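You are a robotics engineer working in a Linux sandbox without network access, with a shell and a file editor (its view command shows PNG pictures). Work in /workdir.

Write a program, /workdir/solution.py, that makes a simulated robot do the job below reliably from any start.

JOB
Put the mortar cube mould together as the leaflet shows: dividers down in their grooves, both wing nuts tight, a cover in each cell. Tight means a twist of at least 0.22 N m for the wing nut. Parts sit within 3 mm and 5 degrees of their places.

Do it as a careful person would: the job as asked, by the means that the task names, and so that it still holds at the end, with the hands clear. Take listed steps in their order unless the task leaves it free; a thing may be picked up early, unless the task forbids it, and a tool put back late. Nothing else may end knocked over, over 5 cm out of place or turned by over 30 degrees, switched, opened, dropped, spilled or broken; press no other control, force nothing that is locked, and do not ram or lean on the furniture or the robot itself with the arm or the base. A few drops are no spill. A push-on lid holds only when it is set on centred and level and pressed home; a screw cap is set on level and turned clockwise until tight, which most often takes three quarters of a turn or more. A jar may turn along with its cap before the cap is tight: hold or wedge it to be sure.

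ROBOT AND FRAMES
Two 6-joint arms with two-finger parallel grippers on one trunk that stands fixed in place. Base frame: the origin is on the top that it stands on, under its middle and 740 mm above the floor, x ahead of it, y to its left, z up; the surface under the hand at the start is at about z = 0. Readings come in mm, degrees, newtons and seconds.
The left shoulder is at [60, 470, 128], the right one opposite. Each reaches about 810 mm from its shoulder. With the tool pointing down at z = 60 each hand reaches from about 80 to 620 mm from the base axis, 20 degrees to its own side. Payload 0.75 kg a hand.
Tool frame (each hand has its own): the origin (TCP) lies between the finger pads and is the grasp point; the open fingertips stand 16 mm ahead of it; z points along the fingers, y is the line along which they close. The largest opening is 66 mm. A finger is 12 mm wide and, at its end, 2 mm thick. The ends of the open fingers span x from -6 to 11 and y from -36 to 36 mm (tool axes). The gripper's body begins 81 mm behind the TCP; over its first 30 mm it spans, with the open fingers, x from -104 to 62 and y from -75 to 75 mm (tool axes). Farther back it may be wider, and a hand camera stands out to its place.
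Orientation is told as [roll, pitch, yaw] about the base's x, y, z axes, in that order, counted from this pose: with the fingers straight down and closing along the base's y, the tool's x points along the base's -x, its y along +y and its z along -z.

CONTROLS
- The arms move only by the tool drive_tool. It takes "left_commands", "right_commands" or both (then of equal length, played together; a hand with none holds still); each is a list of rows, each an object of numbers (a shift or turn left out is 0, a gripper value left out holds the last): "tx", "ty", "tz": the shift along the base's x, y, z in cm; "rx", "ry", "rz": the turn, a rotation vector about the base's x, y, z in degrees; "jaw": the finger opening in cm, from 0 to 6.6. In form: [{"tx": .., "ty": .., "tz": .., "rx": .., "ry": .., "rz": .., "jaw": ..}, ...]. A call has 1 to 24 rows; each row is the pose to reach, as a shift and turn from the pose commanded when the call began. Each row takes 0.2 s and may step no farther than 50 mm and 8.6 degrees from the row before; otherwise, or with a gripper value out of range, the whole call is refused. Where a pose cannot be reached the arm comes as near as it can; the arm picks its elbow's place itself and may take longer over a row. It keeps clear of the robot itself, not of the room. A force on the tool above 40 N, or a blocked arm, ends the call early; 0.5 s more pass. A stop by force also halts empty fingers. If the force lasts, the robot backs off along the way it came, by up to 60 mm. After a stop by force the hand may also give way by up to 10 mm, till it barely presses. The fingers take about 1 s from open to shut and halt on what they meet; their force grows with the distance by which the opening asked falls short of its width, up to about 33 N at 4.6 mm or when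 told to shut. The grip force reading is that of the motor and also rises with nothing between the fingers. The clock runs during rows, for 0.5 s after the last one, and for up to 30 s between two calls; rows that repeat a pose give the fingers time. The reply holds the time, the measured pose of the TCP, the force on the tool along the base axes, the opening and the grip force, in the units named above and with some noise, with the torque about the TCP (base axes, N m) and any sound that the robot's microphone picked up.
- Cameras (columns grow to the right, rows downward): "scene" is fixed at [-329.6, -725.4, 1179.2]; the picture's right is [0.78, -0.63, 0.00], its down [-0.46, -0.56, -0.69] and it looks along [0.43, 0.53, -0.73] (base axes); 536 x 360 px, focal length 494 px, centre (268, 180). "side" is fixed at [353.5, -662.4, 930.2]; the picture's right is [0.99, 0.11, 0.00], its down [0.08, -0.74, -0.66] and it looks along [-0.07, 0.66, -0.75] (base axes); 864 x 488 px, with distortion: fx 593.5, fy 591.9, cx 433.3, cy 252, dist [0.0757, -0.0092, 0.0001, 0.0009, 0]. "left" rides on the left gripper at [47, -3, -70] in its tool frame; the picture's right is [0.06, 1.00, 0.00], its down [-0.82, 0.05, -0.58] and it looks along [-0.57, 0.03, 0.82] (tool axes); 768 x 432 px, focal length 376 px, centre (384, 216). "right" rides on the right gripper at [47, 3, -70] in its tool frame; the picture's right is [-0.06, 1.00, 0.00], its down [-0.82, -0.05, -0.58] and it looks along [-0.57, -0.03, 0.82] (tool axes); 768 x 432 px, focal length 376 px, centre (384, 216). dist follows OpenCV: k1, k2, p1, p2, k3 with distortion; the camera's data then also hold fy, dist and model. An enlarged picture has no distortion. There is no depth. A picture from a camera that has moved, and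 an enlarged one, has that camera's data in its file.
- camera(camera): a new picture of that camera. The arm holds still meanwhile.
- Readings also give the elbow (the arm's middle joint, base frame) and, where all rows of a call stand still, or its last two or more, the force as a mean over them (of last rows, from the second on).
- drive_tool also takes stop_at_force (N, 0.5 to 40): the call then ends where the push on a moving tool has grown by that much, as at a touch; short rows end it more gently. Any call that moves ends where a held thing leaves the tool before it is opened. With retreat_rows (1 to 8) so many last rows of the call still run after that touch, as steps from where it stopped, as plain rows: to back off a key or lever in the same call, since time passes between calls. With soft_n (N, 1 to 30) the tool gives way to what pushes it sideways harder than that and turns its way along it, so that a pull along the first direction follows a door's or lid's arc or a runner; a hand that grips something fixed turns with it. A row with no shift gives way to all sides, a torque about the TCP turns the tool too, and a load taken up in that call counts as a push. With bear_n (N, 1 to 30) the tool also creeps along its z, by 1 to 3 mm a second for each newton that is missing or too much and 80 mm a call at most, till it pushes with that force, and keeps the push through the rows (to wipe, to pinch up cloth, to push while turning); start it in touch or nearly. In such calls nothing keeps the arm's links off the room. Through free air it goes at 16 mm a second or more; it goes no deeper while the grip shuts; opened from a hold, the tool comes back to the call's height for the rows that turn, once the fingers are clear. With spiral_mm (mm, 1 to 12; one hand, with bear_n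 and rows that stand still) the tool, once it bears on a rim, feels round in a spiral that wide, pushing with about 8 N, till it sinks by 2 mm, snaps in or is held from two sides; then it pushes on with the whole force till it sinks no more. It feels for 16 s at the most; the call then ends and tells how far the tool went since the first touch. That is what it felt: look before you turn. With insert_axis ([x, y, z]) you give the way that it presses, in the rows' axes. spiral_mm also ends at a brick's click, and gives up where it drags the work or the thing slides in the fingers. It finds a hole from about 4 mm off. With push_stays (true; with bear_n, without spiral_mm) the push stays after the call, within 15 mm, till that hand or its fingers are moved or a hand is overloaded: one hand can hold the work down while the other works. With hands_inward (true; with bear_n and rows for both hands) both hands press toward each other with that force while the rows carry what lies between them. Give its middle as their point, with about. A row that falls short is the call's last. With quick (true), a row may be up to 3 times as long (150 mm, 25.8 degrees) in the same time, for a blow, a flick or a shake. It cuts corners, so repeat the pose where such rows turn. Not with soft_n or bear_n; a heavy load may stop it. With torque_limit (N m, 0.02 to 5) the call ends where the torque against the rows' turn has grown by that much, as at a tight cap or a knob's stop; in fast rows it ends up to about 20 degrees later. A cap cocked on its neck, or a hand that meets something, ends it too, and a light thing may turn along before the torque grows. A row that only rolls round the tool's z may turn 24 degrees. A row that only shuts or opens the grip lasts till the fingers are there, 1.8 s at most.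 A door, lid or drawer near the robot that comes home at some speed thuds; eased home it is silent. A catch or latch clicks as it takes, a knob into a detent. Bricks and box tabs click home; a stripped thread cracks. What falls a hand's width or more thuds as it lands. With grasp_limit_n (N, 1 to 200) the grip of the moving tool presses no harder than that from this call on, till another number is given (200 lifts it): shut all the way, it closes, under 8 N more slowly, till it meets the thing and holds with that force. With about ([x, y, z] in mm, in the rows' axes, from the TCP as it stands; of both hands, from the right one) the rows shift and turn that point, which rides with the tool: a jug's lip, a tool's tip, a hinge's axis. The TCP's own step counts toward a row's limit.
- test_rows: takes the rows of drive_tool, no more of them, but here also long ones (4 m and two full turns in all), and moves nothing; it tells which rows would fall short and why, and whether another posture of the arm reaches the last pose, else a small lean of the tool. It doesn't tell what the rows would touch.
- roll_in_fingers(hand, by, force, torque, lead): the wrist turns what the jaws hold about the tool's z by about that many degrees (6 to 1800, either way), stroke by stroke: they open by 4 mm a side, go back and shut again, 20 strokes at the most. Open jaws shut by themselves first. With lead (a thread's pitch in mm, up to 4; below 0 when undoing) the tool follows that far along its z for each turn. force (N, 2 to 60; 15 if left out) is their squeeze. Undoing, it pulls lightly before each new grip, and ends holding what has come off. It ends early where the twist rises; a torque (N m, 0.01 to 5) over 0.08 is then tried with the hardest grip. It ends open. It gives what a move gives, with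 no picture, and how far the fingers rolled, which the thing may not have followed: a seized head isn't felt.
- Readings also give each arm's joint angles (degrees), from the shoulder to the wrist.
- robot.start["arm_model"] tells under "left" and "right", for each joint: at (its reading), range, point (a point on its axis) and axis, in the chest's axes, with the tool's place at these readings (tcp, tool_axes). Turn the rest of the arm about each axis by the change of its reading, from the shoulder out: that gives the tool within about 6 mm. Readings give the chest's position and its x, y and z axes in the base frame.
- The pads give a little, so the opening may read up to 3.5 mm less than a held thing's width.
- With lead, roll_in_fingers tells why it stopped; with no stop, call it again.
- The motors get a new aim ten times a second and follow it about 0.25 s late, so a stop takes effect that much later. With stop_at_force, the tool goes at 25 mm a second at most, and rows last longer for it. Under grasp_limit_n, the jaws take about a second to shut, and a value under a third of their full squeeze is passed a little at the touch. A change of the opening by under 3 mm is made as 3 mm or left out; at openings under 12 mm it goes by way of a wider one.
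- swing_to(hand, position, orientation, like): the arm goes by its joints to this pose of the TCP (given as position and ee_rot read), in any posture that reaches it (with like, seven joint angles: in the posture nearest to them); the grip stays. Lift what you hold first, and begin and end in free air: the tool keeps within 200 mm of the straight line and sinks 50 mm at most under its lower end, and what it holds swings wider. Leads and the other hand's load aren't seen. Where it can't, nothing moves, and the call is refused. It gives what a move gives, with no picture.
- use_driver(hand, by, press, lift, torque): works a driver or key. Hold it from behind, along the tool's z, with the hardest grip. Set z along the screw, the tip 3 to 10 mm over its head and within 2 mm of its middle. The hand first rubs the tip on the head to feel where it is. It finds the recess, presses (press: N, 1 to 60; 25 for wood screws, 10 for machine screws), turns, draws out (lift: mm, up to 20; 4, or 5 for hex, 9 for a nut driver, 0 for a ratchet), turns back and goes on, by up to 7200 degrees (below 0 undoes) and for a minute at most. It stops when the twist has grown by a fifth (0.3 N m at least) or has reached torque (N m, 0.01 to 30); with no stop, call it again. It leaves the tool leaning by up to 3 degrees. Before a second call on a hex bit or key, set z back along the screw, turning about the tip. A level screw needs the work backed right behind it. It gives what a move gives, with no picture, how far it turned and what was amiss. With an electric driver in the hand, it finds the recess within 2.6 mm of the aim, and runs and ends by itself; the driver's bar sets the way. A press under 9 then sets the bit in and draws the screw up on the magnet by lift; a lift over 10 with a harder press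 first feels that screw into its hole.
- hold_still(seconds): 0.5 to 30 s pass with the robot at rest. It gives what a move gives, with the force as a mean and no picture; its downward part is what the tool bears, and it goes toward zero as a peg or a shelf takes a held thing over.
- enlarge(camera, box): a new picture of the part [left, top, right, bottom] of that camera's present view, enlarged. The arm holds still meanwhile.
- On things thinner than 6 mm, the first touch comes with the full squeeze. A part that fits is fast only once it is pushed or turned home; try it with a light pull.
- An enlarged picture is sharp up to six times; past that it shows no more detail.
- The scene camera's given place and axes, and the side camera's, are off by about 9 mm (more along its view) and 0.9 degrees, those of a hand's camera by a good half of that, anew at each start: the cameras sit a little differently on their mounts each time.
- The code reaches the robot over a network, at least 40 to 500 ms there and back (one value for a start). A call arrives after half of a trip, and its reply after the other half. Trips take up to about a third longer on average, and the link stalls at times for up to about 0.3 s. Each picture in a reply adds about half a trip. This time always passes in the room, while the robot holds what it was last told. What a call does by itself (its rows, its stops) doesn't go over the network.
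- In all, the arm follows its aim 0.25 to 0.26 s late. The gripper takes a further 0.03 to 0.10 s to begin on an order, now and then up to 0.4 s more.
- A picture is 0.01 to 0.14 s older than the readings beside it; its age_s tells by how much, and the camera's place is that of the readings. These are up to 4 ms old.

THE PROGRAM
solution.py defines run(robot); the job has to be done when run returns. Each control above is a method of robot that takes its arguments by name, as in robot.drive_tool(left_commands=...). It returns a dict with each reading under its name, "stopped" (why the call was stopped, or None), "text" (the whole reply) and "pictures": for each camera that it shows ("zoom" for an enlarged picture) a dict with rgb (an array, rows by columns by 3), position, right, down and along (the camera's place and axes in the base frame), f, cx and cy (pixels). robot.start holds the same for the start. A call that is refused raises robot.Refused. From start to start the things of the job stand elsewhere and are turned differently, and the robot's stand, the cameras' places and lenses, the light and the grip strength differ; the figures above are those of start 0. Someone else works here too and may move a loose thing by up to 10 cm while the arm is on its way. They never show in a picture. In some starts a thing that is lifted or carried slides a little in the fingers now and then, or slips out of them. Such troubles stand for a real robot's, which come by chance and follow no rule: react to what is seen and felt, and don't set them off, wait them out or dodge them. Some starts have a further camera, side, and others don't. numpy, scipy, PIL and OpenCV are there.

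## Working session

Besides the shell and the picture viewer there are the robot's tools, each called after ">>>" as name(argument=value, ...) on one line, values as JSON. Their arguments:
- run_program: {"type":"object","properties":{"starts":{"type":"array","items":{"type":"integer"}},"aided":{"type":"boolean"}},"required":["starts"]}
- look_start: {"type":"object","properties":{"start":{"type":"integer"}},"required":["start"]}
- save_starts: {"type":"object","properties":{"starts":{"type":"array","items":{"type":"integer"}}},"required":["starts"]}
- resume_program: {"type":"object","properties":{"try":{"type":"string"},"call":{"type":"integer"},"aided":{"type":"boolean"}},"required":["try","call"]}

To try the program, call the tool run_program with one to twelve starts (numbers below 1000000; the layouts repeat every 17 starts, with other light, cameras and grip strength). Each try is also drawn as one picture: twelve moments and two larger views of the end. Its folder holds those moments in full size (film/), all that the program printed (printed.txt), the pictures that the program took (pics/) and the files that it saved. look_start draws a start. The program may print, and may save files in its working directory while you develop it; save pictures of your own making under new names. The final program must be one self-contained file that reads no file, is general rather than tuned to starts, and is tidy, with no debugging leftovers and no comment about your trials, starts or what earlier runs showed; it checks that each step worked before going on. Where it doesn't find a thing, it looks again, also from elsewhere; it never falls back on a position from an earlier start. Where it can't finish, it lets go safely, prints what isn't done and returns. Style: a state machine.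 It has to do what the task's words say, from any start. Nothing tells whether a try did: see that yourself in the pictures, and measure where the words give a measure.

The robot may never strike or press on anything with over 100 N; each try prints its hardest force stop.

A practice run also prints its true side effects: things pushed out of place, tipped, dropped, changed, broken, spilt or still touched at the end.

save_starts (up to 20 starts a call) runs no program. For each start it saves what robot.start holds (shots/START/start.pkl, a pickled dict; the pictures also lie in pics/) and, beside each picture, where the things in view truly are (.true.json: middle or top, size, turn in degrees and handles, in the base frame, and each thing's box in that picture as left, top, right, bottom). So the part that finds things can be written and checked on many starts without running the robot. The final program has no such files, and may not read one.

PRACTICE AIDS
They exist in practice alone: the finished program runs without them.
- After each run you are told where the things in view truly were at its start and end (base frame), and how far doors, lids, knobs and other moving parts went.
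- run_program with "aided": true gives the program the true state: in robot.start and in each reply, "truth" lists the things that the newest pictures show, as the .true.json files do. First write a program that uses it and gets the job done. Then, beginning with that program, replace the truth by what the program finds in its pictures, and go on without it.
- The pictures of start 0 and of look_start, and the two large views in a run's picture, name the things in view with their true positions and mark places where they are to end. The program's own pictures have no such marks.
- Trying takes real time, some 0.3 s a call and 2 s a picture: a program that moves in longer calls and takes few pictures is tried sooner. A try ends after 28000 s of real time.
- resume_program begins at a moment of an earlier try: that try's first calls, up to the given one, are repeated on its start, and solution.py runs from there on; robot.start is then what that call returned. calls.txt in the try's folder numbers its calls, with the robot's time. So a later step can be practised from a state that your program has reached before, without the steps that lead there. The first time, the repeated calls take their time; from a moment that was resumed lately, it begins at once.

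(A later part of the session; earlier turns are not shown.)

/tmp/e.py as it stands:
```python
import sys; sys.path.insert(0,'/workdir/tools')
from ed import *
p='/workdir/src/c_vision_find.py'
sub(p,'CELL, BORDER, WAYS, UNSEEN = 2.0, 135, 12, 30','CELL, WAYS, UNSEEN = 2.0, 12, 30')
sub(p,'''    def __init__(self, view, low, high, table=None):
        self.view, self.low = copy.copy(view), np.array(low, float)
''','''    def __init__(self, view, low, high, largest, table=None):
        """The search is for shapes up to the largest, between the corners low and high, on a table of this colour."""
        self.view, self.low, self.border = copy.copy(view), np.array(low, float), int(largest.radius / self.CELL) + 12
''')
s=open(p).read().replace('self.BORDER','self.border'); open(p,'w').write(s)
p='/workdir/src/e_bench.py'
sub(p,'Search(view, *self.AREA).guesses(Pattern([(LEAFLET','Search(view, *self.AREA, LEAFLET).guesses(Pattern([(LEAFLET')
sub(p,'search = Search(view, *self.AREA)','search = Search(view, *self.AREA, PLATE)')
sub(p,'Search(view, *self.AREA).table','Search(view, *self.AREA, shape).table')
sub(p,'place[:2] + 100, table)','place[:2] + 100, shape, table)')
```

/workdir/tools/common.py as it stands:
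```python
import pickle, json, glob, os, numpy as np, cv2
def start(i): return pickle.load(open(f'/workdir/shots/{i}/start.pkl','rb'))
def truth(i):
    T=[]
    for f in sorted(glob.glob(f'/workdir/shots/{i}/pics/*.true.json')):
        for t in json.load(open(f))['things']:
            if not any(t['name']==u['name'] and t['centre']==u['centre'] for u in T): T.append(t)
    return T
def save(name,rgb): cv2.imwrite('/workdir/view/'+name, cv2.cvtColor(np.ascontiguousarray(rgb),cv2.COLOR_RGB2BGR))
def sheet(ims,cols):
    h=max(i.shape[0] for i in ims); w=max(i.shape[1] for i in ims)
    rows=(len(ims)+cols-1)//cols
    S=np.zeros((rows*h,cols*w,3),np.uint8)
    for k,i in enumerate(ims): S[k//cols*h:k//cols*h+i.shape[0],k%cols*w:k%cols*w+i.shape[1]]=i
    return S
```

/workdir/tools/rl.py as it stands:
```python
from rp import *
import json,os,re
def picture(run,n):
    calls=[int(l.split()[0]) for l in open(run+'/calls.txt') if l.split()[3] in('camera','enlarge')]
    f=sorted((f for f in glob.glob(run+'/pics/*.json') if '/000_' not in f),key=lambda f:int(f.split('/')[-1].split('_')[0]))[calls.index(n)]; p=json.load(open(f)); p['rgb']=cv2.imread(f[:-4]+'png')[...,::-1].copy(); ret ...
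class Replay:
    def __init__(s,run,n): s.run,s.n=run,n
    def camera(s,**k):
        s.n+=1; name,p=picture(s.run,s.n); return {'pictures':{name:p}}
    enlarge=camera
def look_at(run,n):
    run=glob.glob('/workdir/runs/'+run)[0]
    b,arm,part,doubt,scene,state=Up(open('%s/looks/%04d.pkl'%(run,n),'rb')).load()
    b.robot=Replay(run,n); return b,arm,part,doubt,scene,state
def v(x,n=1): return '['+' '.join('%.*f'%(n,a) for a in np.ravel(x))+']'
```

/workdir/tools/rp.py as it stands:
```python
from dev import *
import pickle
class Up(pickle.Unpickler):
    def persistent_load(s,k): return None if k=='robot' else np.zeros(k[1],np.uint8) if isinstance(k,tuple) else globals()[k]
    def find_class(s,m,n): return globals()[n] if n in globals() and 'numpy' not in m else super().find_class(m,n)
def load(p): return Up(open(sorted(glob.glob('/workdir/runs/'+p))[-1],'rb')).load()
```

```bash
cd /workdir/tools && sed -i 's/^    b.robot=Replay(run,n);/    for p in b.kit: p.disturbed=getattr(p,"disturbed",getattr(p,"handled",False))\n    b.robot=Replay(run,n);/' rl.py && ls ../runs/066_start239/looks | grep "^0[56][0-9][0-9].pkl" | awk '$1>"0594" && $1<"0636"' | tr '\n' ' '; OMP_NUM_THREADS=1 python t46.py 066_start239:599 066_start239:605 066_start239:613 066_start237:$(ls ../runs/066_start237/looks | grep pkl | cut -c1-4 | awk -v n=$(grep -m1 "look#203 " ../runs/066_start237/log.txt | awk '{print $1}') '$1+0<n{k=$1+0} END{print k}')
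```

```text
0599.pkl 0604.pkl 0613.pkl 0622.pkl 0626.pkl 0632.pkl 066_start239:599 seek wing nut from [192 125 68] lost False [283.3 136.1 35.0] [0.37 -0.62 -0.69]
  #38 [283 136 35] [0.37 -0.62 -0.69] [0.67 535.46 0.51] [('plate', 3.2), ('wall', 3.0), ('wing nut', -5.0)]
  #15 [283 96 45] [0.61 0.71 0.36] [0.66 530.53 0.48] []Traceback (most recent call last):
  File "/workdir/tools/t46.py", line 8, in <module>
    b,arm,part,doubt,scene,state=look_at(run,n); p=part if part and part.shape.name==name else [p for p in b.kit if p.lost and p.shape.name==name][0]
                                 ~~~~~~~^^^^^^^
  File "/workdir/tools/rl.py", line 13, in look_at
    b,arm,part,doubt,scene,state=Up(open('%s/looks/%04d.pkl'%(run,n),'rb')).load()
                                    ~~~~^^^^^^^^^^^^^^^^^^^^^^^^^^^^^^^^^^
FileNotFoundError: [Errno 2] No such file or directory: '/workdir/runs/066_start239/looks/0605.pkl'
```

View /workdir/view/a.png

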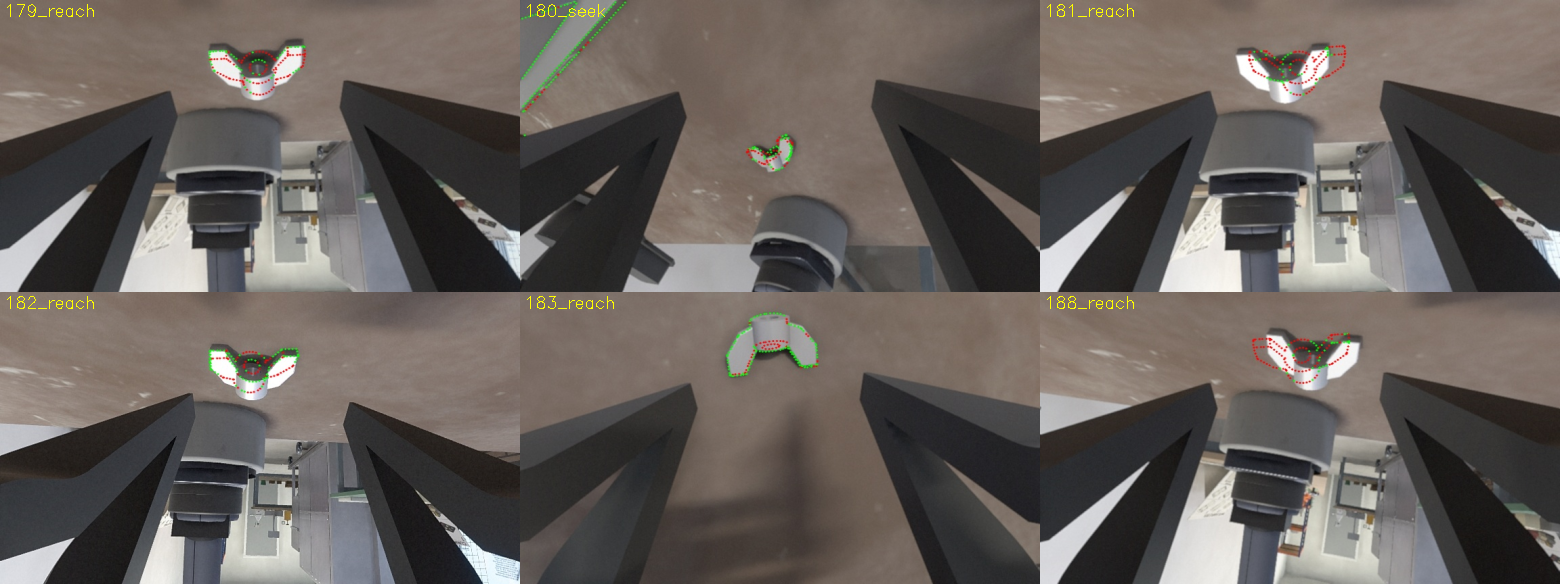

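```bash
cd /workdir; ls; wc -l src/*.py; cat mk.sh; awk 'length>120{print FILENAME": "FNR": "length}' src/*.py
```

```text
backup
exp
mk.sh
pics
runs
shots
solution.py
src
start0
tools
view
   232 src/a_geometry.py
   216 src/b_parts.py
   313 src/c_vision.py
   140 src/c_vision_find.py
   320 src/d_arm.py
   417 src/e_bench.py
   253 src/g_plan.py
   100 src/h_wrench.py
   420 src/i_job.py
  2411 total
#!/bin/bash
# mk.sh [experiment]: builds solution.py
cd /workdir
if [ -z "$1" ]; then cat src/*.py > solution.py; else cat src/*.py exp/hooks.py $(for e in "$@"; do echo exp/$e.py; done) > solution.py; fi
python -m py_compile solution.py && rm -rf __pycache__
src/a_geometry.py: 188: 127
src/b_parts.py: 144: 126
src/b_parts.py: 152: 121
src/c_vision.py: 143: 121
src/c_vision.py: 219: 124
src/e_bench.py: 54: 125
src/e_bench.py: 69: 122
src/e_bench.py: 89: 130
src/e_bench.py: 186: 126
src/e_bench.py: 204: 124
src/e_bench.py: 226: 127
src/e_bench.py: 251: 123
src/e_bench.py: 253: 128
src/e_bench.py: 317: 123
src/g_plan.py: 35: 121
src/g_plan.py: 47: 122
src/g_plan.py: 48: 126
src/g_plan.py: 79: 122
src/g_plan.py: 165: 121
src/g_plan.py: 220: 125
src/g_plan.py: 251: 121
src/i_job.py: 124: 133
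src/i_job.py: 135: 121
src/i_job.py: 222: 125
src/i_job.py: 260: 121
src/i_job.py: 263: 125
src/i_job.py: 285: 121
```

```bash
cd /workdir; cat src/i_job.py
```

```text
# ---------------------------------------------------------------- the job


class State(Enum):
    SURVEY = auto()
    CALIBRATE = auto()
    CHOOSE = auto()
    SEEK = auto()
    REACH = auto()
    GRASP = auto()
    CARRY = auto()
    SET_DOWN = auto()
    INSERT = auto()
    RELEASE = auto()
    CHECK = auto()
    TIGHTEN = auto()
    RECOVER = auto()
    INSPECT = auto()
    DONE = auto()


class Job:
    """The state machine. Each state is the method of its name, which gives the next state."""

    PATIENCE, MOST_STATES = 18, 1200
    RUN_DOWN = 1750.0
    HOLD_DOUBT, SEAT_DOUBT = np.array([(1, 0.7, 1, 1.2, 2, 1.2), (1, 1, 1.5, 1.2, 1.2, 1.5)])

    def __init__(self, robot):
        self.robot, self.bench = robot, Bench(robot)
        self.steps = leaflet_steps(self.bench.plate, self.bench.all(WALL))
        self.move, self.wrenches, self.tightened = None, {}, 0
        self.setbacks, self.snags, self.failed, self.sought = 0, 0, [], []
        self.surveyed = self.inspected = False

    def run(self):
        state = State.SURVEY
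        for _ in range(self.MOST_STATES):
            try:
                state = getattr(self, state.name.lower())()
            except self.troubles as trouble:
                print("%s: %s" % (state.name.lower(), trouble))
                self.setbacks += 1
                state = State.RECOVER if self.setbacks < self.PATIENCE + 5 else State.DONE
            if state is State.DONE:
                break
        self.finish()

    @property
    def troubles(self):
        """What the job can go on after: its own troubles, a refused call, and a fit or a plan that breaks down."""
        return Trouble, self.robot.Refused, ValueError, LookupError, ArithmeticError, cv2.error

    @property
    def open_seats(self):
        """The empty seats of the first step that has any."""
        return next((empty for step in self.steps if (empty := self.empty(step))), [])

    def empty(self, seats):
        return [seat for seat in seats if not any(part.seat is seat for part in self.bench.kit)]

    @property
    def tight(self):
        return self.tightened == 3

    def progress(self):
        self.setbacks, self.failed, self.sought, self.inspected = 0, [], [], False

    def survey(self):
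        """Find the kit with the scene camera."""
        bench = self.bench
        for arm in bench.arms:
            arm.find_camera()
        bench.park()
        view = bench.overview()
        for _ in range(2):
            bench.find_leaflet(view)
            bench.discover(view, far=True)
            bench.align_scene([view], free=True)
        self.surveyed = True
        return State.CHOOSE

    def calibrate(self):
        """Learn where a hand truly is from looks at the kit in many postures."""
        bench = self.bench
        arm = next(arm for arm in bench.arms if not arm.calibration.ready)
        middle = np.r_[np.mean(bench.AREA, 0), 0]
        kit, side = middle if bench.plate.lost else bench.plate.T[:3, 3], middle + Y * (290 * arm.side - 20)
        for share, roll, distance in ((0, 0, 330), (0.5, -50, 330), (1, 0, 330), (0, 70, 280), (1, 140, 280),
                                      (0, -70, 260), (1, -130, 260)):
            if bench.gaze([arm], kit + share * (side - kit), roll, distance):
                count, view = len(arm.calibration.sightings), bench.look(arm)
                if len(arm.calibration.sightings) > count:
                    bench.discover(view)
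        if not arm.calibration.ready:
            raise Trouble("the %s hand's pictures do not fit the kit" % arm.name)
        bench.park()
        bench.align_scene([bench.scene_view(kit, zoom) for zoom in (2.5, 5)], free=False)
        return State.CHOOSE

    def choose(self):
        """Decide what is to be done next."""
        bench, seats = self.bench, self.open_seats
        if self.setbacks >= self.PATIENCE:
            return State.DONE
        if not self.surveyed:
            return State.SURVEY
        if not all(arm.calibration.ready for arm in bench.arms):
            return State.CALIBRATE
        if any(part not in self.sought for part in bench.missing()):
            return State.SEEK
        if not self.inspected and (self.setbacks >= 5 or not seats):
            return State.INSPECT
        if not seats:
            return State.DONE
        if seats[0].shape is COVER and not self.tight:
            return State.TIGHTEN
        parts = [p for p in bench.all(seats[0].shape) if not (p.seat or p.lost or bench.plate.lost)]
        if any(seat.takes(part) for seat in seats for part in parts):
            self.progress()
            return State.CHOOSE
        self.sought = self.sought if parts else []
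        in_the_way = [part for part in parts if np.all(np.abs(carry(inv(bench.plate.T), part.middle)[:2]) < PLATE.points.max(0)[:2])]
        self.plan([Planner(bench, part) for part in in_the_way or parts], seats)
        return State.REACH

    def plan(self, planners, seats):
        """Take the cheapest Move that is in reach; one that has failed counts as dearer.

        Where there is none, the parts are to be looked for anew.
        """
        def cost(move):
            return move.cost + 2 * sum(move.arm is old.arm and move.part is old.part
                                       and angle(move.grip.T[:3, 1], old.grip.T[:3, 1]) < 20 for old in self.failed) ** 2

        shape = (seats or [self.move.part])[0].shape
        upright = [UPRIGHT] + LEANING.get(shape, [])
        for rests, dearest in (([], 8), (upright, 25), (upright + FALLEN.get(shape, []), np.inf)):
            moves = sorted((move for planner in planners for move in planner.moves(seats, rests)), key=cost)
            for move in moves[:30]:
                if cost(move) < dearest and move.in_reach(self.bench):
                    self.move = move
                    return
        for planner in planners:
            self.bench.mark(planner.part, True)
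        raise Trouble("no way is found to take a %s to its place" % shape.name)

    def seek(self):
        """Look for lost parts: where they were, with the scene camera, and then all over the table."""
        bench = self.bench

        def look_at(point, roll, distance=330, part=None):
            arms = sorted(bench.arms, key=lambda arm: norm(point - arm.shoulder))
            if bench.missing() and (arm := bench.gaze(arms, point, roll, distance)):
                return bench.look(arm, part, part and part.doubt(1, 1))

        haunts = [(part, place) for part in bench.missing() for place in part.haunts]
        for (part, place), (roll, distance) in itertools.product(haunts, ((0, 290), (70, 240), (-70, 240))):
            if part.lost and (view := look_at(place * [1, 1, 0], roll, distance, part.on and part)):
                if part.lost and part.disturbed:
                    bench.rummage(view, part, place)
                bench.discover(view)
        if bench.missing():
            bench.park()
            bench.discover(bench.overview(), far=True)
        for roll, y, x in itertools.product((0, 70, -70), (-220, 0, 220, 440), (200, 440)):
            if view := look_at(np.array([x, y, 0.0]), roll):
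                bench.discover(view)
        self.sought = bench.missing()
        self.setbacks += 3 * bool(self.sought)
        return State.CHOOSE

    def reach(self):
        """Bring the open hand before the part and look at it from there."""
        bench, move = self.bench, self.move
        before = move.part.T
        self.failed.append(move)
        bench.travel(move.arm, move.taking(APPROACH), move.grip.opening)
        self.failed.pop()
        view = bench.look(move.arm, move.part, move.part.doubt(1.5, 1.5), scene=move.part.pose.sigma.all())
        if move.part.support < 0.72:
            lost, least = move.part.lost, move.part.support + 0.05
            move.part.disturbed |= move.part.support < 0.6
            bench.mark(move.part, True)
            if move.part.disturbed:
                bench.rummage(view, move.part, move.part.middle, max(least, 0.66))
            bench.discover(view, least=max(least, 0.52))
            bench.mark(move.part, lost and move.part.lost)
        if move.part.lost:
            raise Trouble("the %s is not where it was" % move.part.shape.name)
        off = step_between(before, move.part.T)
        if norm(off[:3]) > 5 or norm(off[3:]) > 6:
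            raise Trouble("the %s has moved" % move.part.shape.name)
        return State.GRASP

    def grasp(self):
        """Shut the fingers on the part and lift it."""
        move = self.move
        arm, part = move.arm, move.part
        self.failed.append(move)
        arm.slide(move.taking(12), 100)
        arm.settle(move.taking(12), 1.2, 2)
        around = shifted(move.taking(), Z * 2.5 * bool(move.rise))
        arm.slide(around, 50)
        arm.settle(around, 1.5, 2)
        if norm(arm.miss(around)[0]) > 4:
            raise Trouble("the fingers do not get round the %s" % part.shape.name)
        if move.rise:
            arm.slide(shifted(move.taking(), -Z * 2.5), 15, relax=False, free=False)
            if norm(arm.force) > 22:
                arm.relax()
        arm.grip(0)
        arm.wait()
        if not arm.grips(move.grip.width):
            raise Trouble("the fingers have missed the %s" % part.shape.name)
        self.failed.pop()
        lift = 60 if part.on is self.bench.plate.pose else LIFT
        arm.held, part.disturbed, self.snags = part, True, 0
        if self.wrenches.pop(part, None):
            self.tightened = 0
        part.put(shifted(arm.T, -Z * move.rise) @ inv(move.grip.T), self.HOLD_DOUBT, arm.hand, inv(move.grip.T @ frame(PAD)))
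        arm.slide(shifted(arm.T, Z * lift), 60)
        return State.CARRY

    def watch(self, planned=True):
        """See how the part sits in the hand; it has to sit much as the Move was planned for."""
        move = self.move
        move.part.pose.T = nudge(frame(PAD), SLIPS * step_between(frame(PAD), move.part.pose.T))
        self.bench.look(move.arm, move.part, self.HOLD_DOUBT * (1 + SLIPS * (not planned)), scene=True)
        if move.part.lost or not move.arm.grips(move.grip.width):
            raise Trouble("the %s is not seen in the hand" % move.part.shape.name)
        off = step_between(move.grip.T, move.hold)
        if planned and max(norm(off[:3]), norm(off[3:])) > 8:
            raise Trouble("the %s has slid in the fingers" % move.part.shape.name)

    def carry(self):
        """Plan anew from the hold that the hand has got, and bring the part over its place.

        A hold that gives trouble again and again is given up: the part then goes to the table.
        """
        bench = self.bench
        self.watch(planned=False)
        down = self.setbacks >= self.PATIENCE or self.snags >= 3
        self.plan([Planner(bench, self.move.part, self.move)], [] if down else self.open_seats)
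        move = self.move
        bench.travel(move.arm, move.setting(move.seat.depth + 12))
        self.watch()
        return State.INSERT if move.seat.on else State.SET_DOWN

    def set_down(self):
        """Stand the part on the table, to take it anew from there."""
        move = self.move
        end = max(move.early - 4, 0)
        move.arm.slide(move.setting(end + 5), 50, relax=False)
        move.arm.slide(move.setting(end - 1.5), 15, relax=False, free=False)
        return State.RELEASE

    def insert(self):
        """Lower the part into its seat, and feel round where it stays up. A long part is least sure along its length."""
        move = self.move
        steps = 0.9 * move.place[:2, :2].T * [[np.clip(move.part.shape.radius / 45, 1, 2.4)], [1]]
        for attempt, aside in enumerate([(0, 0), (0, 0), (1, 0), (-1, 0), (0, 0), (0, 1), (0, -1), (2, 0), (-2, 0)] @ steps):
            self.line_up(aside)
            if (move.part.shape is not DIVIDER or self.probe(aside, 3.5 + attempt / 2)) and self.lower(aside):
                return State.RELEASE
            move.arm.slide(shifted(move.arm.T, Z * 4), 20)
            self.watch()
        self.failed.append(move)
        raise Trouble("the %s does not go down" % move.part.shape.name)

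    def line_up(self, aside):
        """Bring the part just over its seat. The joints are most exact in small steps that go on the same way."""
        move = self.move
        for within in (0.9, 1.0, 1.2, 1.5):
            for height in (11, 7.5, 4.5, 2):
                move.arm.slide(move.setting(move.seat.depth + height, aside), 30, relax=False)
                if height == 7.5:
                    self.watch()
            twist = np.radians(wrap(yaw_of(move.part.T) - yaw_of(move.place))) * move.part.shape.radius
            if np.hypot(norm(move.off[:2] - aside), twist) < within:
                return

    def probe(self, aside, depth):
        """Dip a part with blunt edges by a few mm, so that it hardly presses if it catches. True when it has entered."""
        move = self.move
        move.arm.slide(move.setting(move.seat.depth - depth, aside), 15, relax=False, free=False)
        self.watch(planned=False)
        return move.foot.max() < move.seat.depth - 1.1

    def lower(self, aside):
        """Go down by stages for as long as the part follows. True when it is home, or will slide there."""
        move = self.move
        end = move.early or -4
        for height in [*np.arange(min(move.seat.depth, move.foot.max()) - 7, end + 4, -16), end, end - 2]:
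            move.arm.slide(move.setting(height, aside), 20, relax=False, free=False)
            self.watch(planned=False)
            top, upright = move.foot.max(), angle(move.part.T[:3, 2], Z) < 5
            if top > max(height, 0) + 5.5 or not upright or height <= end and top < max(end, 0) + 3:
                break
        return top < move.seat.guided and upright and norm(move.off[:2]) < 1.6 + 0.4 * move.seat.depth

    def release(self):
        """Let go and back off."""
        move = self.move
        arm, part = move.arm, move.part
        arm.relax()
        if move.seat.on and move.foot.max() > 4:
            self.jog()
        arm.grip(move.grip.opening)
        arm.held = None
        if move.seat.on:
            part.put(move.place, self.SEAT_DOUBT, move.seat.on)
        else:
            part.lay(move.place, 3, 4)
        self.bench.back_off(arm)
        if move.seat.on:
            return State.CHECK
        self.bench.look(arm, part, part.pose.sigma)
        self.setbacks += 1
        return State.CHOOSE

    def check(self):
        """See whether the part sits right."""
        move = self.move
        if not self.sits(move.part, move.seat, move.place, move.arm):
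            self.failed.append(move)
            raise Trouble("the %s does not sit right" % move.part.shape.name)
        print("a %s is in place" % move.part.shape.name)
        self.progress()
        return State.CHOOSE

    def sits(self, part, seat, T, arm):
        """Whether a part that should be at T is in its seat, as this hand sees it from here or from other sides."""
        for roll in (None, 70, -70):
            if roll is None or self.bench.gaze([arm], part.middle, roll, 220):
                part.put(T, self.SEAT_DOUBT, seat.on)
                self.bench.look(arm, part, self.SEAT_DOUBT, scene=True)
                if seat.takes(part):
                    return True
        return False

    def jog(self):
        """Rock a part that is not yet down between loose fingers, so that it slips off any edge that it rests on."""
        arm, middle = self.move.arm, self.move.arm.T
        arm.grip(self.move.grip.width + 4)
        for side in (1, -1, 1, 0):
            arm.slide(middle @ frame(Y * 4 * side), 20, free=False)

    def tighten(self):
        """One stroke at a nut. The collar rocks, so the first nut is run down before either is made tight."""
        for nut in self.bench.all(NUT):
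            self.wrenches[nut] = self.wrenches.get(nut) or Wrench(self.bench, nut)
        first, second = self.wrenches.values()
        tightened, turned = self.tightened, first.turned + second.turned
        if first.turned < self.RUN_DOWN - 20 and not self.tightened:
            if first.stroke(min(self.RUN_DOWN - first.turned, 180)):
                first.turned = self.RUN_DOWN
        elif (wrench := (second, first, second)[self.tightened]).stroke():
            print("a wing nut is tight after %.1f turns" % (wrench.turned / 360))
            self.tightened += 1
        elif wrench.turned > 2 * self.RUN_DOWN:
            raise Trouble("a wing nut does not get tight")
        if self.tightened > tightened or first.turned + second.turned > turned + 90:
            self.progress()
        else:
            self.setbacks += 1
        return State.CHOOSE

    def recover(self):
        """Get the hands free after a trouble, and go on with the part if it is still held."""
        bench, move = self.bench, self.move
        for arm in bench.arms:
            arm.wait()
            if arm.held and arm.grips(move.grip.width):
                self.snags += 1
                bench.mark(arm.held, False)
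                over = move.seat.depth + 12 - move.foot.min() if norm(move.off[:2]) < 30 and move.seat.on else 0
                arm.slide(shifted(arm.T, Z * max(over, 8)), 40)
                return State.CARRY
            if arm.held:
                arm.held.vanish()
                bench.mark(arm.held, True)
                arm.held = None
            if arm.jaw == 0:
                arm.grip(move.grip.opening)
            if min(bench.terrain().hand_room(arm.T, arm.gap)) < 12:
                bench.back_off(arm)
        return State.CHOOSE

    def inspect(self):
        """Look once more at the parts that went in last: at the end, and where the next ones give trouble."""
        bench, self.inspected = self.bench, True
        fitted = [part for step in self.steps for part in bench.kit if part.seat in step]
        last = [part for part in fitted if part.shape is fitted[-1].shape and part.shape is not NUT]
        if last and (arm := bench.gaze(bench.arms, bench.plate.T[:3, 3] + Z * WALL_TOP, 0, 240)):
            for part in last:
                if not self.sits(part, part.seat, part.T, arm):
                    raise Trouble("a %s does not sit right" % part.shape.name)
        return State.CHOOSE

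    def finish(self):
        """Let go of what is held, take the hands away and tell what is left."""
        try:
            for arm in self.bench.arms:
                if arm.held:
                    arm.slide(shifted(arm.T, -Z * arm.held.T[2, 3]), 25, free=False, expect_stop=True, stop_at_force=12)
                    arm.grip(self.move.grip.opening)
                    arm.held = None
                    arm.slide(shifted(arm.T, Z * 60), 60)
            self.bench.park()
        except self.troubles as trouble:
            print("finish: %s" % trouble)
        left = [seat.shape.name for step in self.steps for seat in self.empty(step)]
        left += [] if self.tight else ["tightening the wing nuts"]
        print("Not done: " + ", ".join(left) if left else "The mould is together.")


def run(robot):
    Job(robot).run()
```

```bash
cd /workdir; cat src/e_bench.py
```

```text
# ---------------------------------------------------------------- what stands on the bench

# The shifts and turns, in the tool's axes, that flat pads leave to a part.
SLIPS = np.array([1, 0, 1, 0, 1, 0])
APPROACH, LIFT = 45.0, 25.0


class Part(Body):
    """A thing at its pose on the table, on another thing or in a hand.

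    A lost part keeps the pose where it was last thought to be. A disturbed one may lie in any way.
    """

    def __init__(self, shape):
        self.shape, self.pose = shape, Pose(UPRIGHT, (0, 0))
        self.put(frame(X * 5000), (0, 0))
        self.lost, self.disturbed, self.seat, self.support, self.falls = True, False, None, 0.0, []

    def put(self, T, sigma, on=None, rest=UPRIGHT):
        """T is told in the base frame; on carries it from now on, and sigma is told for T before the step rest."""
        self.on = on
        self.pose.expect((inv(on.T) if on else np.eye(4)) @ T @ inv(rest), sigma)
        self.chain = (on, self.pose, rest) if on else (self.pose, rest)

    def lay(self, T, shift, twist):
        """Put it on the table under T, with so many mm and degrees of doubt. A nut on its side may have rolled."""
        T, rest = settled(self.shape, T)
        sigma, self.seat = flatly(shift, twist), None
        if self.shape is NUT and abs(rest[2, 2]) < 0.1:
            sigma[4], rest = 7, shifted(rest, -Z * rest[2, 3])
        self.put(T, sigma, rest=rest)

    def leave(self, T):
        """Put it at T, where it has fallen: on the table if that agrees, and else free in all ways."""
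        self.lay(T, 2, 2)
        if np.abs(carry(self.T, self.shape.points) - carry(T, self.shape.points))[:, 2].max() > 3:
            self.put(T, (2, 3), rest=frame(-self.shape.middle))

    def vanish(self):
        """It has fallen from the hand; all that is known is where."""
        self.falls = [self.middle]
        self.put(shifted(self.T, X * 5000), (0, 0))

    def likelier(self, T):
        """T, or the pose upside down that looks the same, whichever is more like the pose that it had."""
        if self.shape in REVERSIBLE and 2 * T[2, 2] + T[:3, 0] @ self.T[:3, 0] < 0:
            return T @ frame(2 * self.shape.middle, spin(Y, 180))
        return T

    @property
    def haunts(self):
        """Where to look for it first: where it last seemed to be, and where it has fallen from the hand."""
        return [self.middle][:int(self.middle[0] < 1000)] + [place for place in self.falls if norm(place - self.middle) > 40]

    def doubt(self, shift, twist):
        """Its present doubt, but so many mm and degrees at least in the ways that it can move."""
        return np.maximum(self.pose.doubt, np.repeat([shift, twist], 3)) * (self.pose.sigma > 0)


class Terrain:
    """The height of everything on the bench, as maps that are grown by some margins."""

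    CELL, CORNER, SIZE = 1.5, np.array([-120.0, -640.0]), (640, 950)
    MARGINS = np.array([1.5, 4.5, 12.0, 24.0])

    def __init__(self, bodies):
        height, maps, grown = np.full(self.SIZE[::-1], -99, np.float32), [], 0
        for points in sorted((carry(b.T, s.points) for b in bodies for s in b.shape.solids), key=lambda p: p[:, 2].max()):
            outline = cv2.convexHull(((points[:, :2] - self.CORNER) / self.CELL * 16).astype(np.int32))
            cv2.fillConvexPoly(height, outline, float(points[:, 2].max()), shift=4)
        for margin in self.MARGINS:
            across = 2 * round((margin - grown) / self.CELL) + 1
            height, grown = cv2.dilate(height, cv2.getStructuringElement(cv2.MORPH_ELLIPSE, (across, across))), margin
            maps.append(height + 0.8 * margin)
        self.maps = np.stack(maps, -1).reshape(-1, len(maps))

    def _over(self, poses, points):
        """Batch by batch: the heights of the points at these poses, and those of the maps under them."""
        points = np.c_[points, np.ones(len(points))].T.astype(np.float32)
        for some in np.array_split(poses.reshape(-1, 4, 4).astype(np.float32), poses.size // 8000 + 1):
            x, y, z = np.moveaxis(some[:, :3] @ points, 1, 0)
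            column, row = ((((v - corner) / self.CELL + 0.5).astype(np.int32)).clip(0, size - 1)
                           for v, corner, size in zip((x, y), self.CORNER, self.SIZE))
            yield z, self.maps[row * self.SIZE[0] + column]

    def room(self, poses, points):
        """For each pose: the widest margin that the points keep from everything, and their least height."""
        rooms = [(np.r_[0, self.MARGINS][(z[..., None] > maps).all(1).sum(1)], z.min(1)) for z, maps in self._over(poses, points)]
        return np.concatenate(rooms, 1).reshape(2, *poses.shape[:-2])

    def rise(self, hands, opening):
        """By how much each hand has to be raised for its fingers to be just clear of what is under them."""
        return np.concatenate([(maps[..., 0].clip(1.2) + 0.1 - z).max(1).clip(0)
                               for z, maps in self._over(hands, finger_skin(opening))])

    def hand_room(self, hands, opening):
        """The margins of the fingers and of the palm, with the table counted in."""
        margin, lowest = self.room(hands, finger_skin(opening))
        return margin * (lowest > 0.5), np.minimum(*self.room(hands, PALM.skin))


class Bench:
    """The robot's knowledge of the things around it, and the looks that keep it true."""

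    AREA = (30, -380), (680, 620)
    CLIMBS = (0, 0), (6, 0), (9, 0), (12, 0), (16, 0), (20, 0), (20, 12), (30, 0), (35, 20)

    def __init__(self, robot):
        self.robot, self.arms = robot, [Arm(robot, "left"), Arm(robot, "right")]
        self.kit = [Part(shape) for shape, count in KIT.items() for _ in range(count)]
        (self.plate,), (rack,) = self.all(PLATE), self.all(RACK)
        for divider, x in zip(self.all(DIVIDER), RACK_SLOTS):
            divider.put(rack.T @ flat(x, 0, 0, RACK_FLOOR), (0.5, 1, 0.2, 0.2, 1, 0.5), rack.pose)
        self.leaflet, self.extent = None, np.array([(60.0, -200), (540, 575)])
        self.scene = robot.camera(camera="scene")["pictures"]["scene"]
        self.overhead = Pose(camera_frame(self.scene), (11, 0.7))

    def all(self, shape):
        return [p for p in self.kit if p.shape is shape]

    def group(self, part):
        """A part and what it carries."""
        return [part] + [p for p in self.kit if p.on is part.pose]

    def missing(self):
        """The lost parts, without those that are lost with what carries them."""
        lost = [p for p in self.kit if p.lost]
        return [p for p in lost if not any(p.on is other.pose for other in lost)]

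    def mark(self, part, lost):
        for member in self.group(part):
            member.lost = lost
        if not lost:
            self.take_in(part)

    def take_in(self, body):
        """Count the table as free up to where this body stands."""
        points = np.vstack([self.extent, carry(body.T, body.shape.points)[:, :2]])
        self.extent = np.array([points.min(0), points.max(0)])

    def fixtures(self):
        shift = np.mean([arm.calibration.shift for arm in self.arms], 0)
        return [Body(STAND, frame(shift))] + [self.leaflet] * bool(self.leaflet)

    def borders(self):
        """What may stand beyond the kit: the room's walls, and other work to the right."""
        right, (back, left) = self.extent[0, 1] - 18, self.extent[1] + 18
        foot = self.leaflet.T[0, 3] if self.leaflet else back
        blocks = [((-200, left, 0), (1000, 1000, 900)), ((back, -1000, 0), (1000, 1000, 900)),
                  ((150, -1000, 0), (back, right, 60)), ((150, -1000, 0), (back, right - 100, 100)),
                  ((foot, -1000, 0), (1000, right - 60, 300))]
        return [Body(block_shape(low, high), UPRIGHT) for low, high in blocks]

    def terrain(self, but=None):
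        away = [but] + [arm.held for arm in self.arms]
        return Terrain([p for p in self.kit if p not in away] + self.fixtures() + self.borders())

    def furnish(self, view, through=None):
        """Tell a view what stands in it; through is the arm whose camera it is."""
        view.bodies, view.screens = list(self.kit), self.fixtures()
        for arm in self.arms:
            hand = gripper(arm.hand, arm.gap)
            view.screens += hand[:2] if arm is through else hand + arm.limbs()
        return view

    def hand_view(self, arm):
        return self.furnish(View(self.robot.camera(camera=arm.name)["pictures"][arm.name], arm.hand, arm.mount), arm)

    def enlarged(self, low, high):
        return self.robot.enlarge(camera="scene", box=[*map(float, low), *map(float, high)])["pictures"]["zoom"]

    def scene_view(self, point, zoom):
        """An enlarged picture of the scene camera round a point."""
        whole = View(self.scene, self.overhead)
        half = whole.size / zoom / 2
        middle = whole.project(point)[0].clip(half, whole.size - half)
        return self.furnish(View(self.enlarged(middle - half, middle + half), self.overhead))

    def overview(self):
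        """All that the scene camera sees, put together from nine enlarged pictures at one exposure."""
        whole = self.robot.camera(camera="scene")["pictures"]["scene"]["rgb"]
        height, width = whole.shape[:2]
        rgb, third = cv2.resize(whole, None, fx=3, fy=3).astype(np.float32), np.array([width, height]) / 3
        for i, j in itertools.product((2, 1, 0), repeat=2):
            tile, patch = self.enlarged(third * (i, j), third * (i + 1, j + 1)), rgb[j * height:, i * width:][:height, :width]
            patch[:] = tile["rgb"] * np.median((patch + 1) / (tile["rgb"] + 1.0), (0, 1))
        return self.furnish(View(tile | {"rgb": rgb}, self.overhead))

    def find_leaflet(self, view):
        """Find the leaflet on its stand, which is in the way of hands and cameras."""
        self.leaflet = None
        self.furnish(view).bodies = []
        for _, T in Search(view, *self.AREA, LEAFLET).guesses(Pattern([(LEAFLET, UPRIGHT)], 360), 1):
            pose = Pose(T, flatly(8, 1))
            view.bodies = [Body(LEAFLET, pose)]
            Fit([view], [pose])
            self.leaflet = Body(LEAFLET, pose.T)
            self.take_in(self.leaflet)
        self.furnish(view)

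    def gaps(self, body):
        """The things near a body whose places are known, each with its distance from it."""
        return [(p, body.distance(p) if away > 5 else -5) for p in [p for p in self.kit if not p.lost] + self.fixtures()[:1]
                if (away := norm(body.middle - p.middle)) < body.shape.radius + p.shape.radius]

    def discover(self, view, far=False, least=0.52):
        """Find lost parts on the table that a view supports at least so well.

        From far off, a place where one was missed is passed over.
        """
        if not self.missing():
            return
        view.bodies = [p for p in self.kit if not p.lost]
        search = Search(view, *self.AREA, PLATE)
        for shape in KIT:
            wanted = [p for p in self.missing() if p.shape is shape]
            missed, finds = [p.middle for p in wanted if far], []
            rests = unlike(shape, rests_of(shape)) if any(p.disturbed for p in wanted) else LAID_OUT[shape]
            for rest in rests if wanted else ():
                members = [(p.shape, rest @ inv(wanted[0].T) @ p.T) for p in self.group(wanted[0])]
                pattern = Pattern(members, shape.period if rest is UPRIGHT and len(members) == 1 else 360)
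                finds += [(weight, T @ rest) for weight, T in search.finds(pattern, len(wanted) + 3, least)]
            for _, T in sorted(finds, key=lambda find: -find[0]):
                found = Body(shape, T)
                if wanted and all(gap > -2 for _, gap in self.gaps(found)) and all(norm(found.middle - m) > 8 for m in missed):
                    part = min(wanted, key=lambda p: norm(p.middle - found.middle))
                    wanted.remove(part)
                    part.lay(part.likelier(T), 2.5, 2)
                    self.mark(part, False)
                    for member in self.group(part):
                        search.cover(member)

    def rummage(self, view, part, place, least=0.66):
        """Find a lost part near a place, however it lies and whatever it lies on."""
        shape, view.bodies = part.shape, [p for p in self.kit if not p.lost]
        known, table = view.bodies, Search(view, *self.AREA, shape).table
        view.bodies = [p for p in known if p.shape is shape]
        search = Search(view, place[:2] - 100, place[:2] + 100, shape, table)
        search.discount([p for p in known if p.shape is not shape])
        guesses = [(score, T @ raised) for tumble in tumbles_of(shape) for height in (4, 45)
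                   for raised in [shifted(tumble, Z * height)]
                   for score, T in search.guesses(Pattern([(shape, raised)], 360), 2, 0.1)]
        views = [copy.copy(view), self.scene_view(place, 3.5)]
        for view in views:
            view.screens = view.screens + known

        def trial(T, jolt=0):
            """The worth of a fit from near T, whether it can be believed, and its pose.

            The part has to rest on something, and only a clear sight of it outweighs a thing that it may have pushed away.
            """
            pose = Pose(nudge(T @ frame(shape.middle), jolt * Fit.random.normal(0, [4] * 3 + [700 / shape.radius] * 3)), (4, 9))
            ray = Pose(frame(R=views[0].T[:3, :3]), (0, 0, 12, 0, 0, 0))
            body = Body(shape, ray, inv(ray.T), pose, frame(-shape.middle))
            for view in views:
                view.bodies = [body]
            fit = Fit(views, [pose, ray])
            (support, length), gaps = fit.support(), self.gaps(body)
            borne = min([carry(body.T, shape.points)[:, 2].min()] + [gap for _, gap in gaps]) < 4
            possible = borne and all(gap > -2 or support > 0.85 and p.shape is not shape for p, gap in gaps)
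            seen = support > least and length > shape.plenty and fit.weakest([body]) > 0.5
            return (support - 0.5 + 0.1 * possible) * length, possible and seen, body.T

        trials = [trial(T) for _, T in sorted(guesses, key=lambda guess: -guess[0])[:24]]
        for rank in [0, 1, 2, 3] * 8 if len(trials) > 3 else ():
            trials.append(trial(sorted(trials, key=lambda each: -each[0])[rank][2], jolt=1))
        if finds := [each for each in trials if each[1]]:
            part.leave(part.likelier(max(finds, key=lambda find: find[0])[2]))
            self.mark(part, False)

    def align_scene(self, views, free):
        """Fit the scene camera to the parts, or with free both to each other."""
        parts = [p for p in self.kit if not p.lost]
        loose = [p for p in parts if free and not p.on]
        for part in loose:
            part.lay(part.T, 12, 2)
        for view in views:
            view.bodies = parts
        self.overhead.expect(self.overhead.T, (11, 0.7) if free else (5, 0.3))
        Fit(views, [self.overhead] + [p.pose for p in loose])
        for part in loose:
            part.lay(part.T, *((0.15, 0.1) if part is self.plate else (2.5, 1.5)))

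    def look(self, arm, part=None, doubt=None, scene=False):
        """Fit the hand and the things in sight to new pictures; what they don't bear out counts as lost.

        A part that is asked for may be off by its given doubt or some times more, a loose wall may face
        the other way, and a held part may have slid or swung between the pads. Gives the hand's view.
        """
        views = [self.hand_view(arm)]
        if scene:
            views.append(self.scene_view(part.middle, 4 if part.shape.radius > 80 else 6))
        shown = [p for p in self.kit if p is part or any(len(Edges(view, p, 12)) > 3 for view in views)]
        known = [p for p in shown if not p.lost]
        before = {p.pose: (p.pose.T, p.doubt(0.15, 0.1)) for p in shown}
        before[arm.hand] = arm.T, 1.5 * arm.calibration.doubt(arm.q) + np.repeat([0.5, 0.1], 3) * (1 + arm.load / 2)
        guesses = [(1, 0, 0, UPRIGHT), (0.7, 1.5, 0.02, UPRIGHT), (0.7, 4, 0.05, UPRIGHT)]
        if not arm.calibration.ready:
            guesses[1:1] = [(0.8, 0, 0, UPRIGHT)] * 5
        elif arm.held:
            guesses += [(0.6, 2, 0.055, frame(-slide * SLIPS[:3] * arm.T[2, :3])) for slide in (11, 22)]
            guesses += [(0.55, 2, 0.055, frame(R=spin(Y, swing))) for swing in (20, -20, 35, -35, 50, -50)]
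        elif part and part.shape is WALL and not part.on and part.T[2, 2] > 0.9:
            guesses.insert(1, (1, 1, 0.01, frame(R=spin(Z, 180))))
        trials, shares = [], [0]
        for wanted, more, handicap, change in guesses:
            if min(shares) > wanted:
                break
            for pose, (T, sigma) in before.items():
                pose.expect(T, sigma + more * np.repeat([0.7, 0.15], 3) * (pose is arm.hand))
            if part:
                part.pose.expect(part.pose.T @ change, np.multiply(doubt, 1 + more * (SLIPS if arm.held else 1)))
            fit = Fit(views, list(before))
            supports = {p: (*fit.support(self.group(p)), fit.weakest(self.group(p))) for p in shown}
            shares = [fit.support(known)[0]] + ([np.mean(supports[part][::2])] if part else [])
            trials.append((np.mean(shares) - handicap, shares, supports, {pose: (pose.T, pose.spread) for pose in before}))
            _, shares, supports, after = max(trials, key=lambda trial: trial[0])
            if not known:
                break
        for pose, (T, spread) in after.items():
            pose.T, pose.spread = T, spread
        sure, missing = shares[0] > (0.55 if arm.calibration.ready else 0.68), self.missing()
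        for p, (support, length, weakest) in supports.items():
            seen, much = support > 0.5 and weakest > 0.33, length > p.shape.plenty
            if not (seen and sure):
                p.pose.expect(*before[p.pose])
            if p is part:
                p.support = min(support, weakest + 0.15)
                self.mark(p, not seen)
            elif much and p in missing and support > 0.65 and weakest > 0.5:
                self.mark(p, False)
            elif much and not p.on and support < 0.3 and (sure or arm.calibration.ready):
                self.mark(p, True)
        hand = arm.hand.T if sure else arm.T
        if shares[0] > 0.68 and not arm.held and arm.hand.doubt[3:].max() < 0.2:
            arm.calibration.learn(arm.q, arm.hand)
        arm.seen_at(hand)
        return views[0]

    def route(self, arm, goal, jaw=None):
        """Take the hand, and what it holds, to these joint angles over everything in the way."""
        terrain, routes = self.terrain(), []
        points = [finger_skin(max(arm.gap, jaw or 0)), PALM.skin]
        if arm.held:
            points.append(carry(chained(arm.held.chain[1:]), arm.held.shape.skin))

        def room(q):
            margin, lowest = terrain.room(arm.pose_at(q), np.vstack(points))
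            return np.minimum(margin, lowest / 2 - 6)

        def climb(q, lift, fold):
            """Up from q, if it can be straight up; a stretched arm moves its shoulder and its elbow one at a time."""
            above, flex = arm.joints(shifted(arm.pose_at(q), Z * 7.5 * lift)), max(55 - q[2], 0)
            if not fold and above[2] > 62 and arm.room(above) > 0 and np.abs(above - q).max() < 50:
                return [above]
            up, bends = lift + flex / 2, (0, flex, flex + fold) if flex else (fold,)
            return np.clip([q + [0, -up, bend, 0, up - bend, 0] for bend in bends], np.minimum(q, arm.low), arm.high)

        ends = room(np.array([arm.q, goal]))
        for lift, fold in self.CLIMBS:
            marks = [arm.q, *climb(arm.q, lift, fold), *climb(goal, lift, fold)[::-1], goal]
            marks = np.vstack([np.linspace(a, b, 8) for a, b in zip(marks, marks[1:])])
            marks[1:, 1] = np.maximum(marks[1:, 1], arm.farthest_back(marks[1:]))
            way = np.r_[0, np.cumsum(arm.duration(marks) + 1e-6)]

            def at(shares):
                return np.array([np.interp(shares * way[-1], way, column) for column in marks.T]).T

            passed = at(np.linspace(0, 1, int(3 * way[-1]) + 3)[1:-1])
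            gone = [np.max(np.abs(passed - q) * [1, 1, 1, 0.5, 0.5, 0.3], 1) for q in (arm.q, goal)]
            wanted = np.min([min(end, 0.4 * end) + degrees - 1 for end, degrees in zip(ends, gone)], 0).clip(max=24)
            margins = room(passed)
            spare = np.min(margins - wanted - 7 * (margins < 1))
            routes.append((spare, at(arm.eased(way[-1] * (2 if spare < -10 else 1)))))
            if spare >= 0:
                break
        spare, path = max(routes, key=lambda route: route[0])
        if spare < -20:
            raise Trouble("no clear way for the %s hand" % arm.name)
        for leg in np.split(path, [-7]) if len(path) > 24 else [path]:
            arm.follow(leg, jaw)
        if np.abs(arm.q - goal).max() > 2.5:
            arm.slide(arm.pose_at(goal), 50)
        if np.abs(arm.q - goal).max() > 4:
            raise Trouble("the %s hand fell short" % arm.name)

    def back_off(self, arm):
        """Draw the hand back along its fingers till they are clear."""
        hands = arm.T @ frame(-np.outer(APPROACH + np.array([0, 20, 40]), Z))
        clear = (self.terrain().hand_room(hands, arm.gap)[0] > 4) & (arm.room(arm.joints(hands)) > 0)
        arm.slide(hands[np.argmax(clear)], 60)

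    def park(self, but=None):
        """Take the arms out of each other's way and out of the scene camera's view."""
        for arm in self.arms:
            if arm is not but and np.abs(arm.q - arm.parked).max() > 4:
                self.route(arm, arm.parked)

    def reaches(self, arm, hands):
        self.park(but=arm)
        return arm.reaches(hands)

    def travel(self, arm, T, jaw=None):
        self.park(but=arm)
        self.route(arm, arm.joints(T), jaw)

    def gaze(self, arms, point, roll=0, distance=330):
        """Bring the camera of one of these arms to face a point, and give that arm; None where none can."""
        terrain = self.terrain()
        for tilt, arm in itertools.product((0, -20, 20, -35, 35), arms):
            x, y, _ = point - arm.shoulder
            R = spin(Z, np.degrees(np.arctan2(y, x))) @ spin(Y, -tilt) @ spin(Z, roll) @ DOWN
            T = frame(point - R @ carry(arm.mount.T, Z * distance), R)
            if arm.room(arm.joints(T)) > 3 and min(terrain.hand_room(T, FULL_OPENING)) >= 24 and self.reaches(arm, [T]):
                self.travel(arm, T, FULL_OPENING)
                return arm
```

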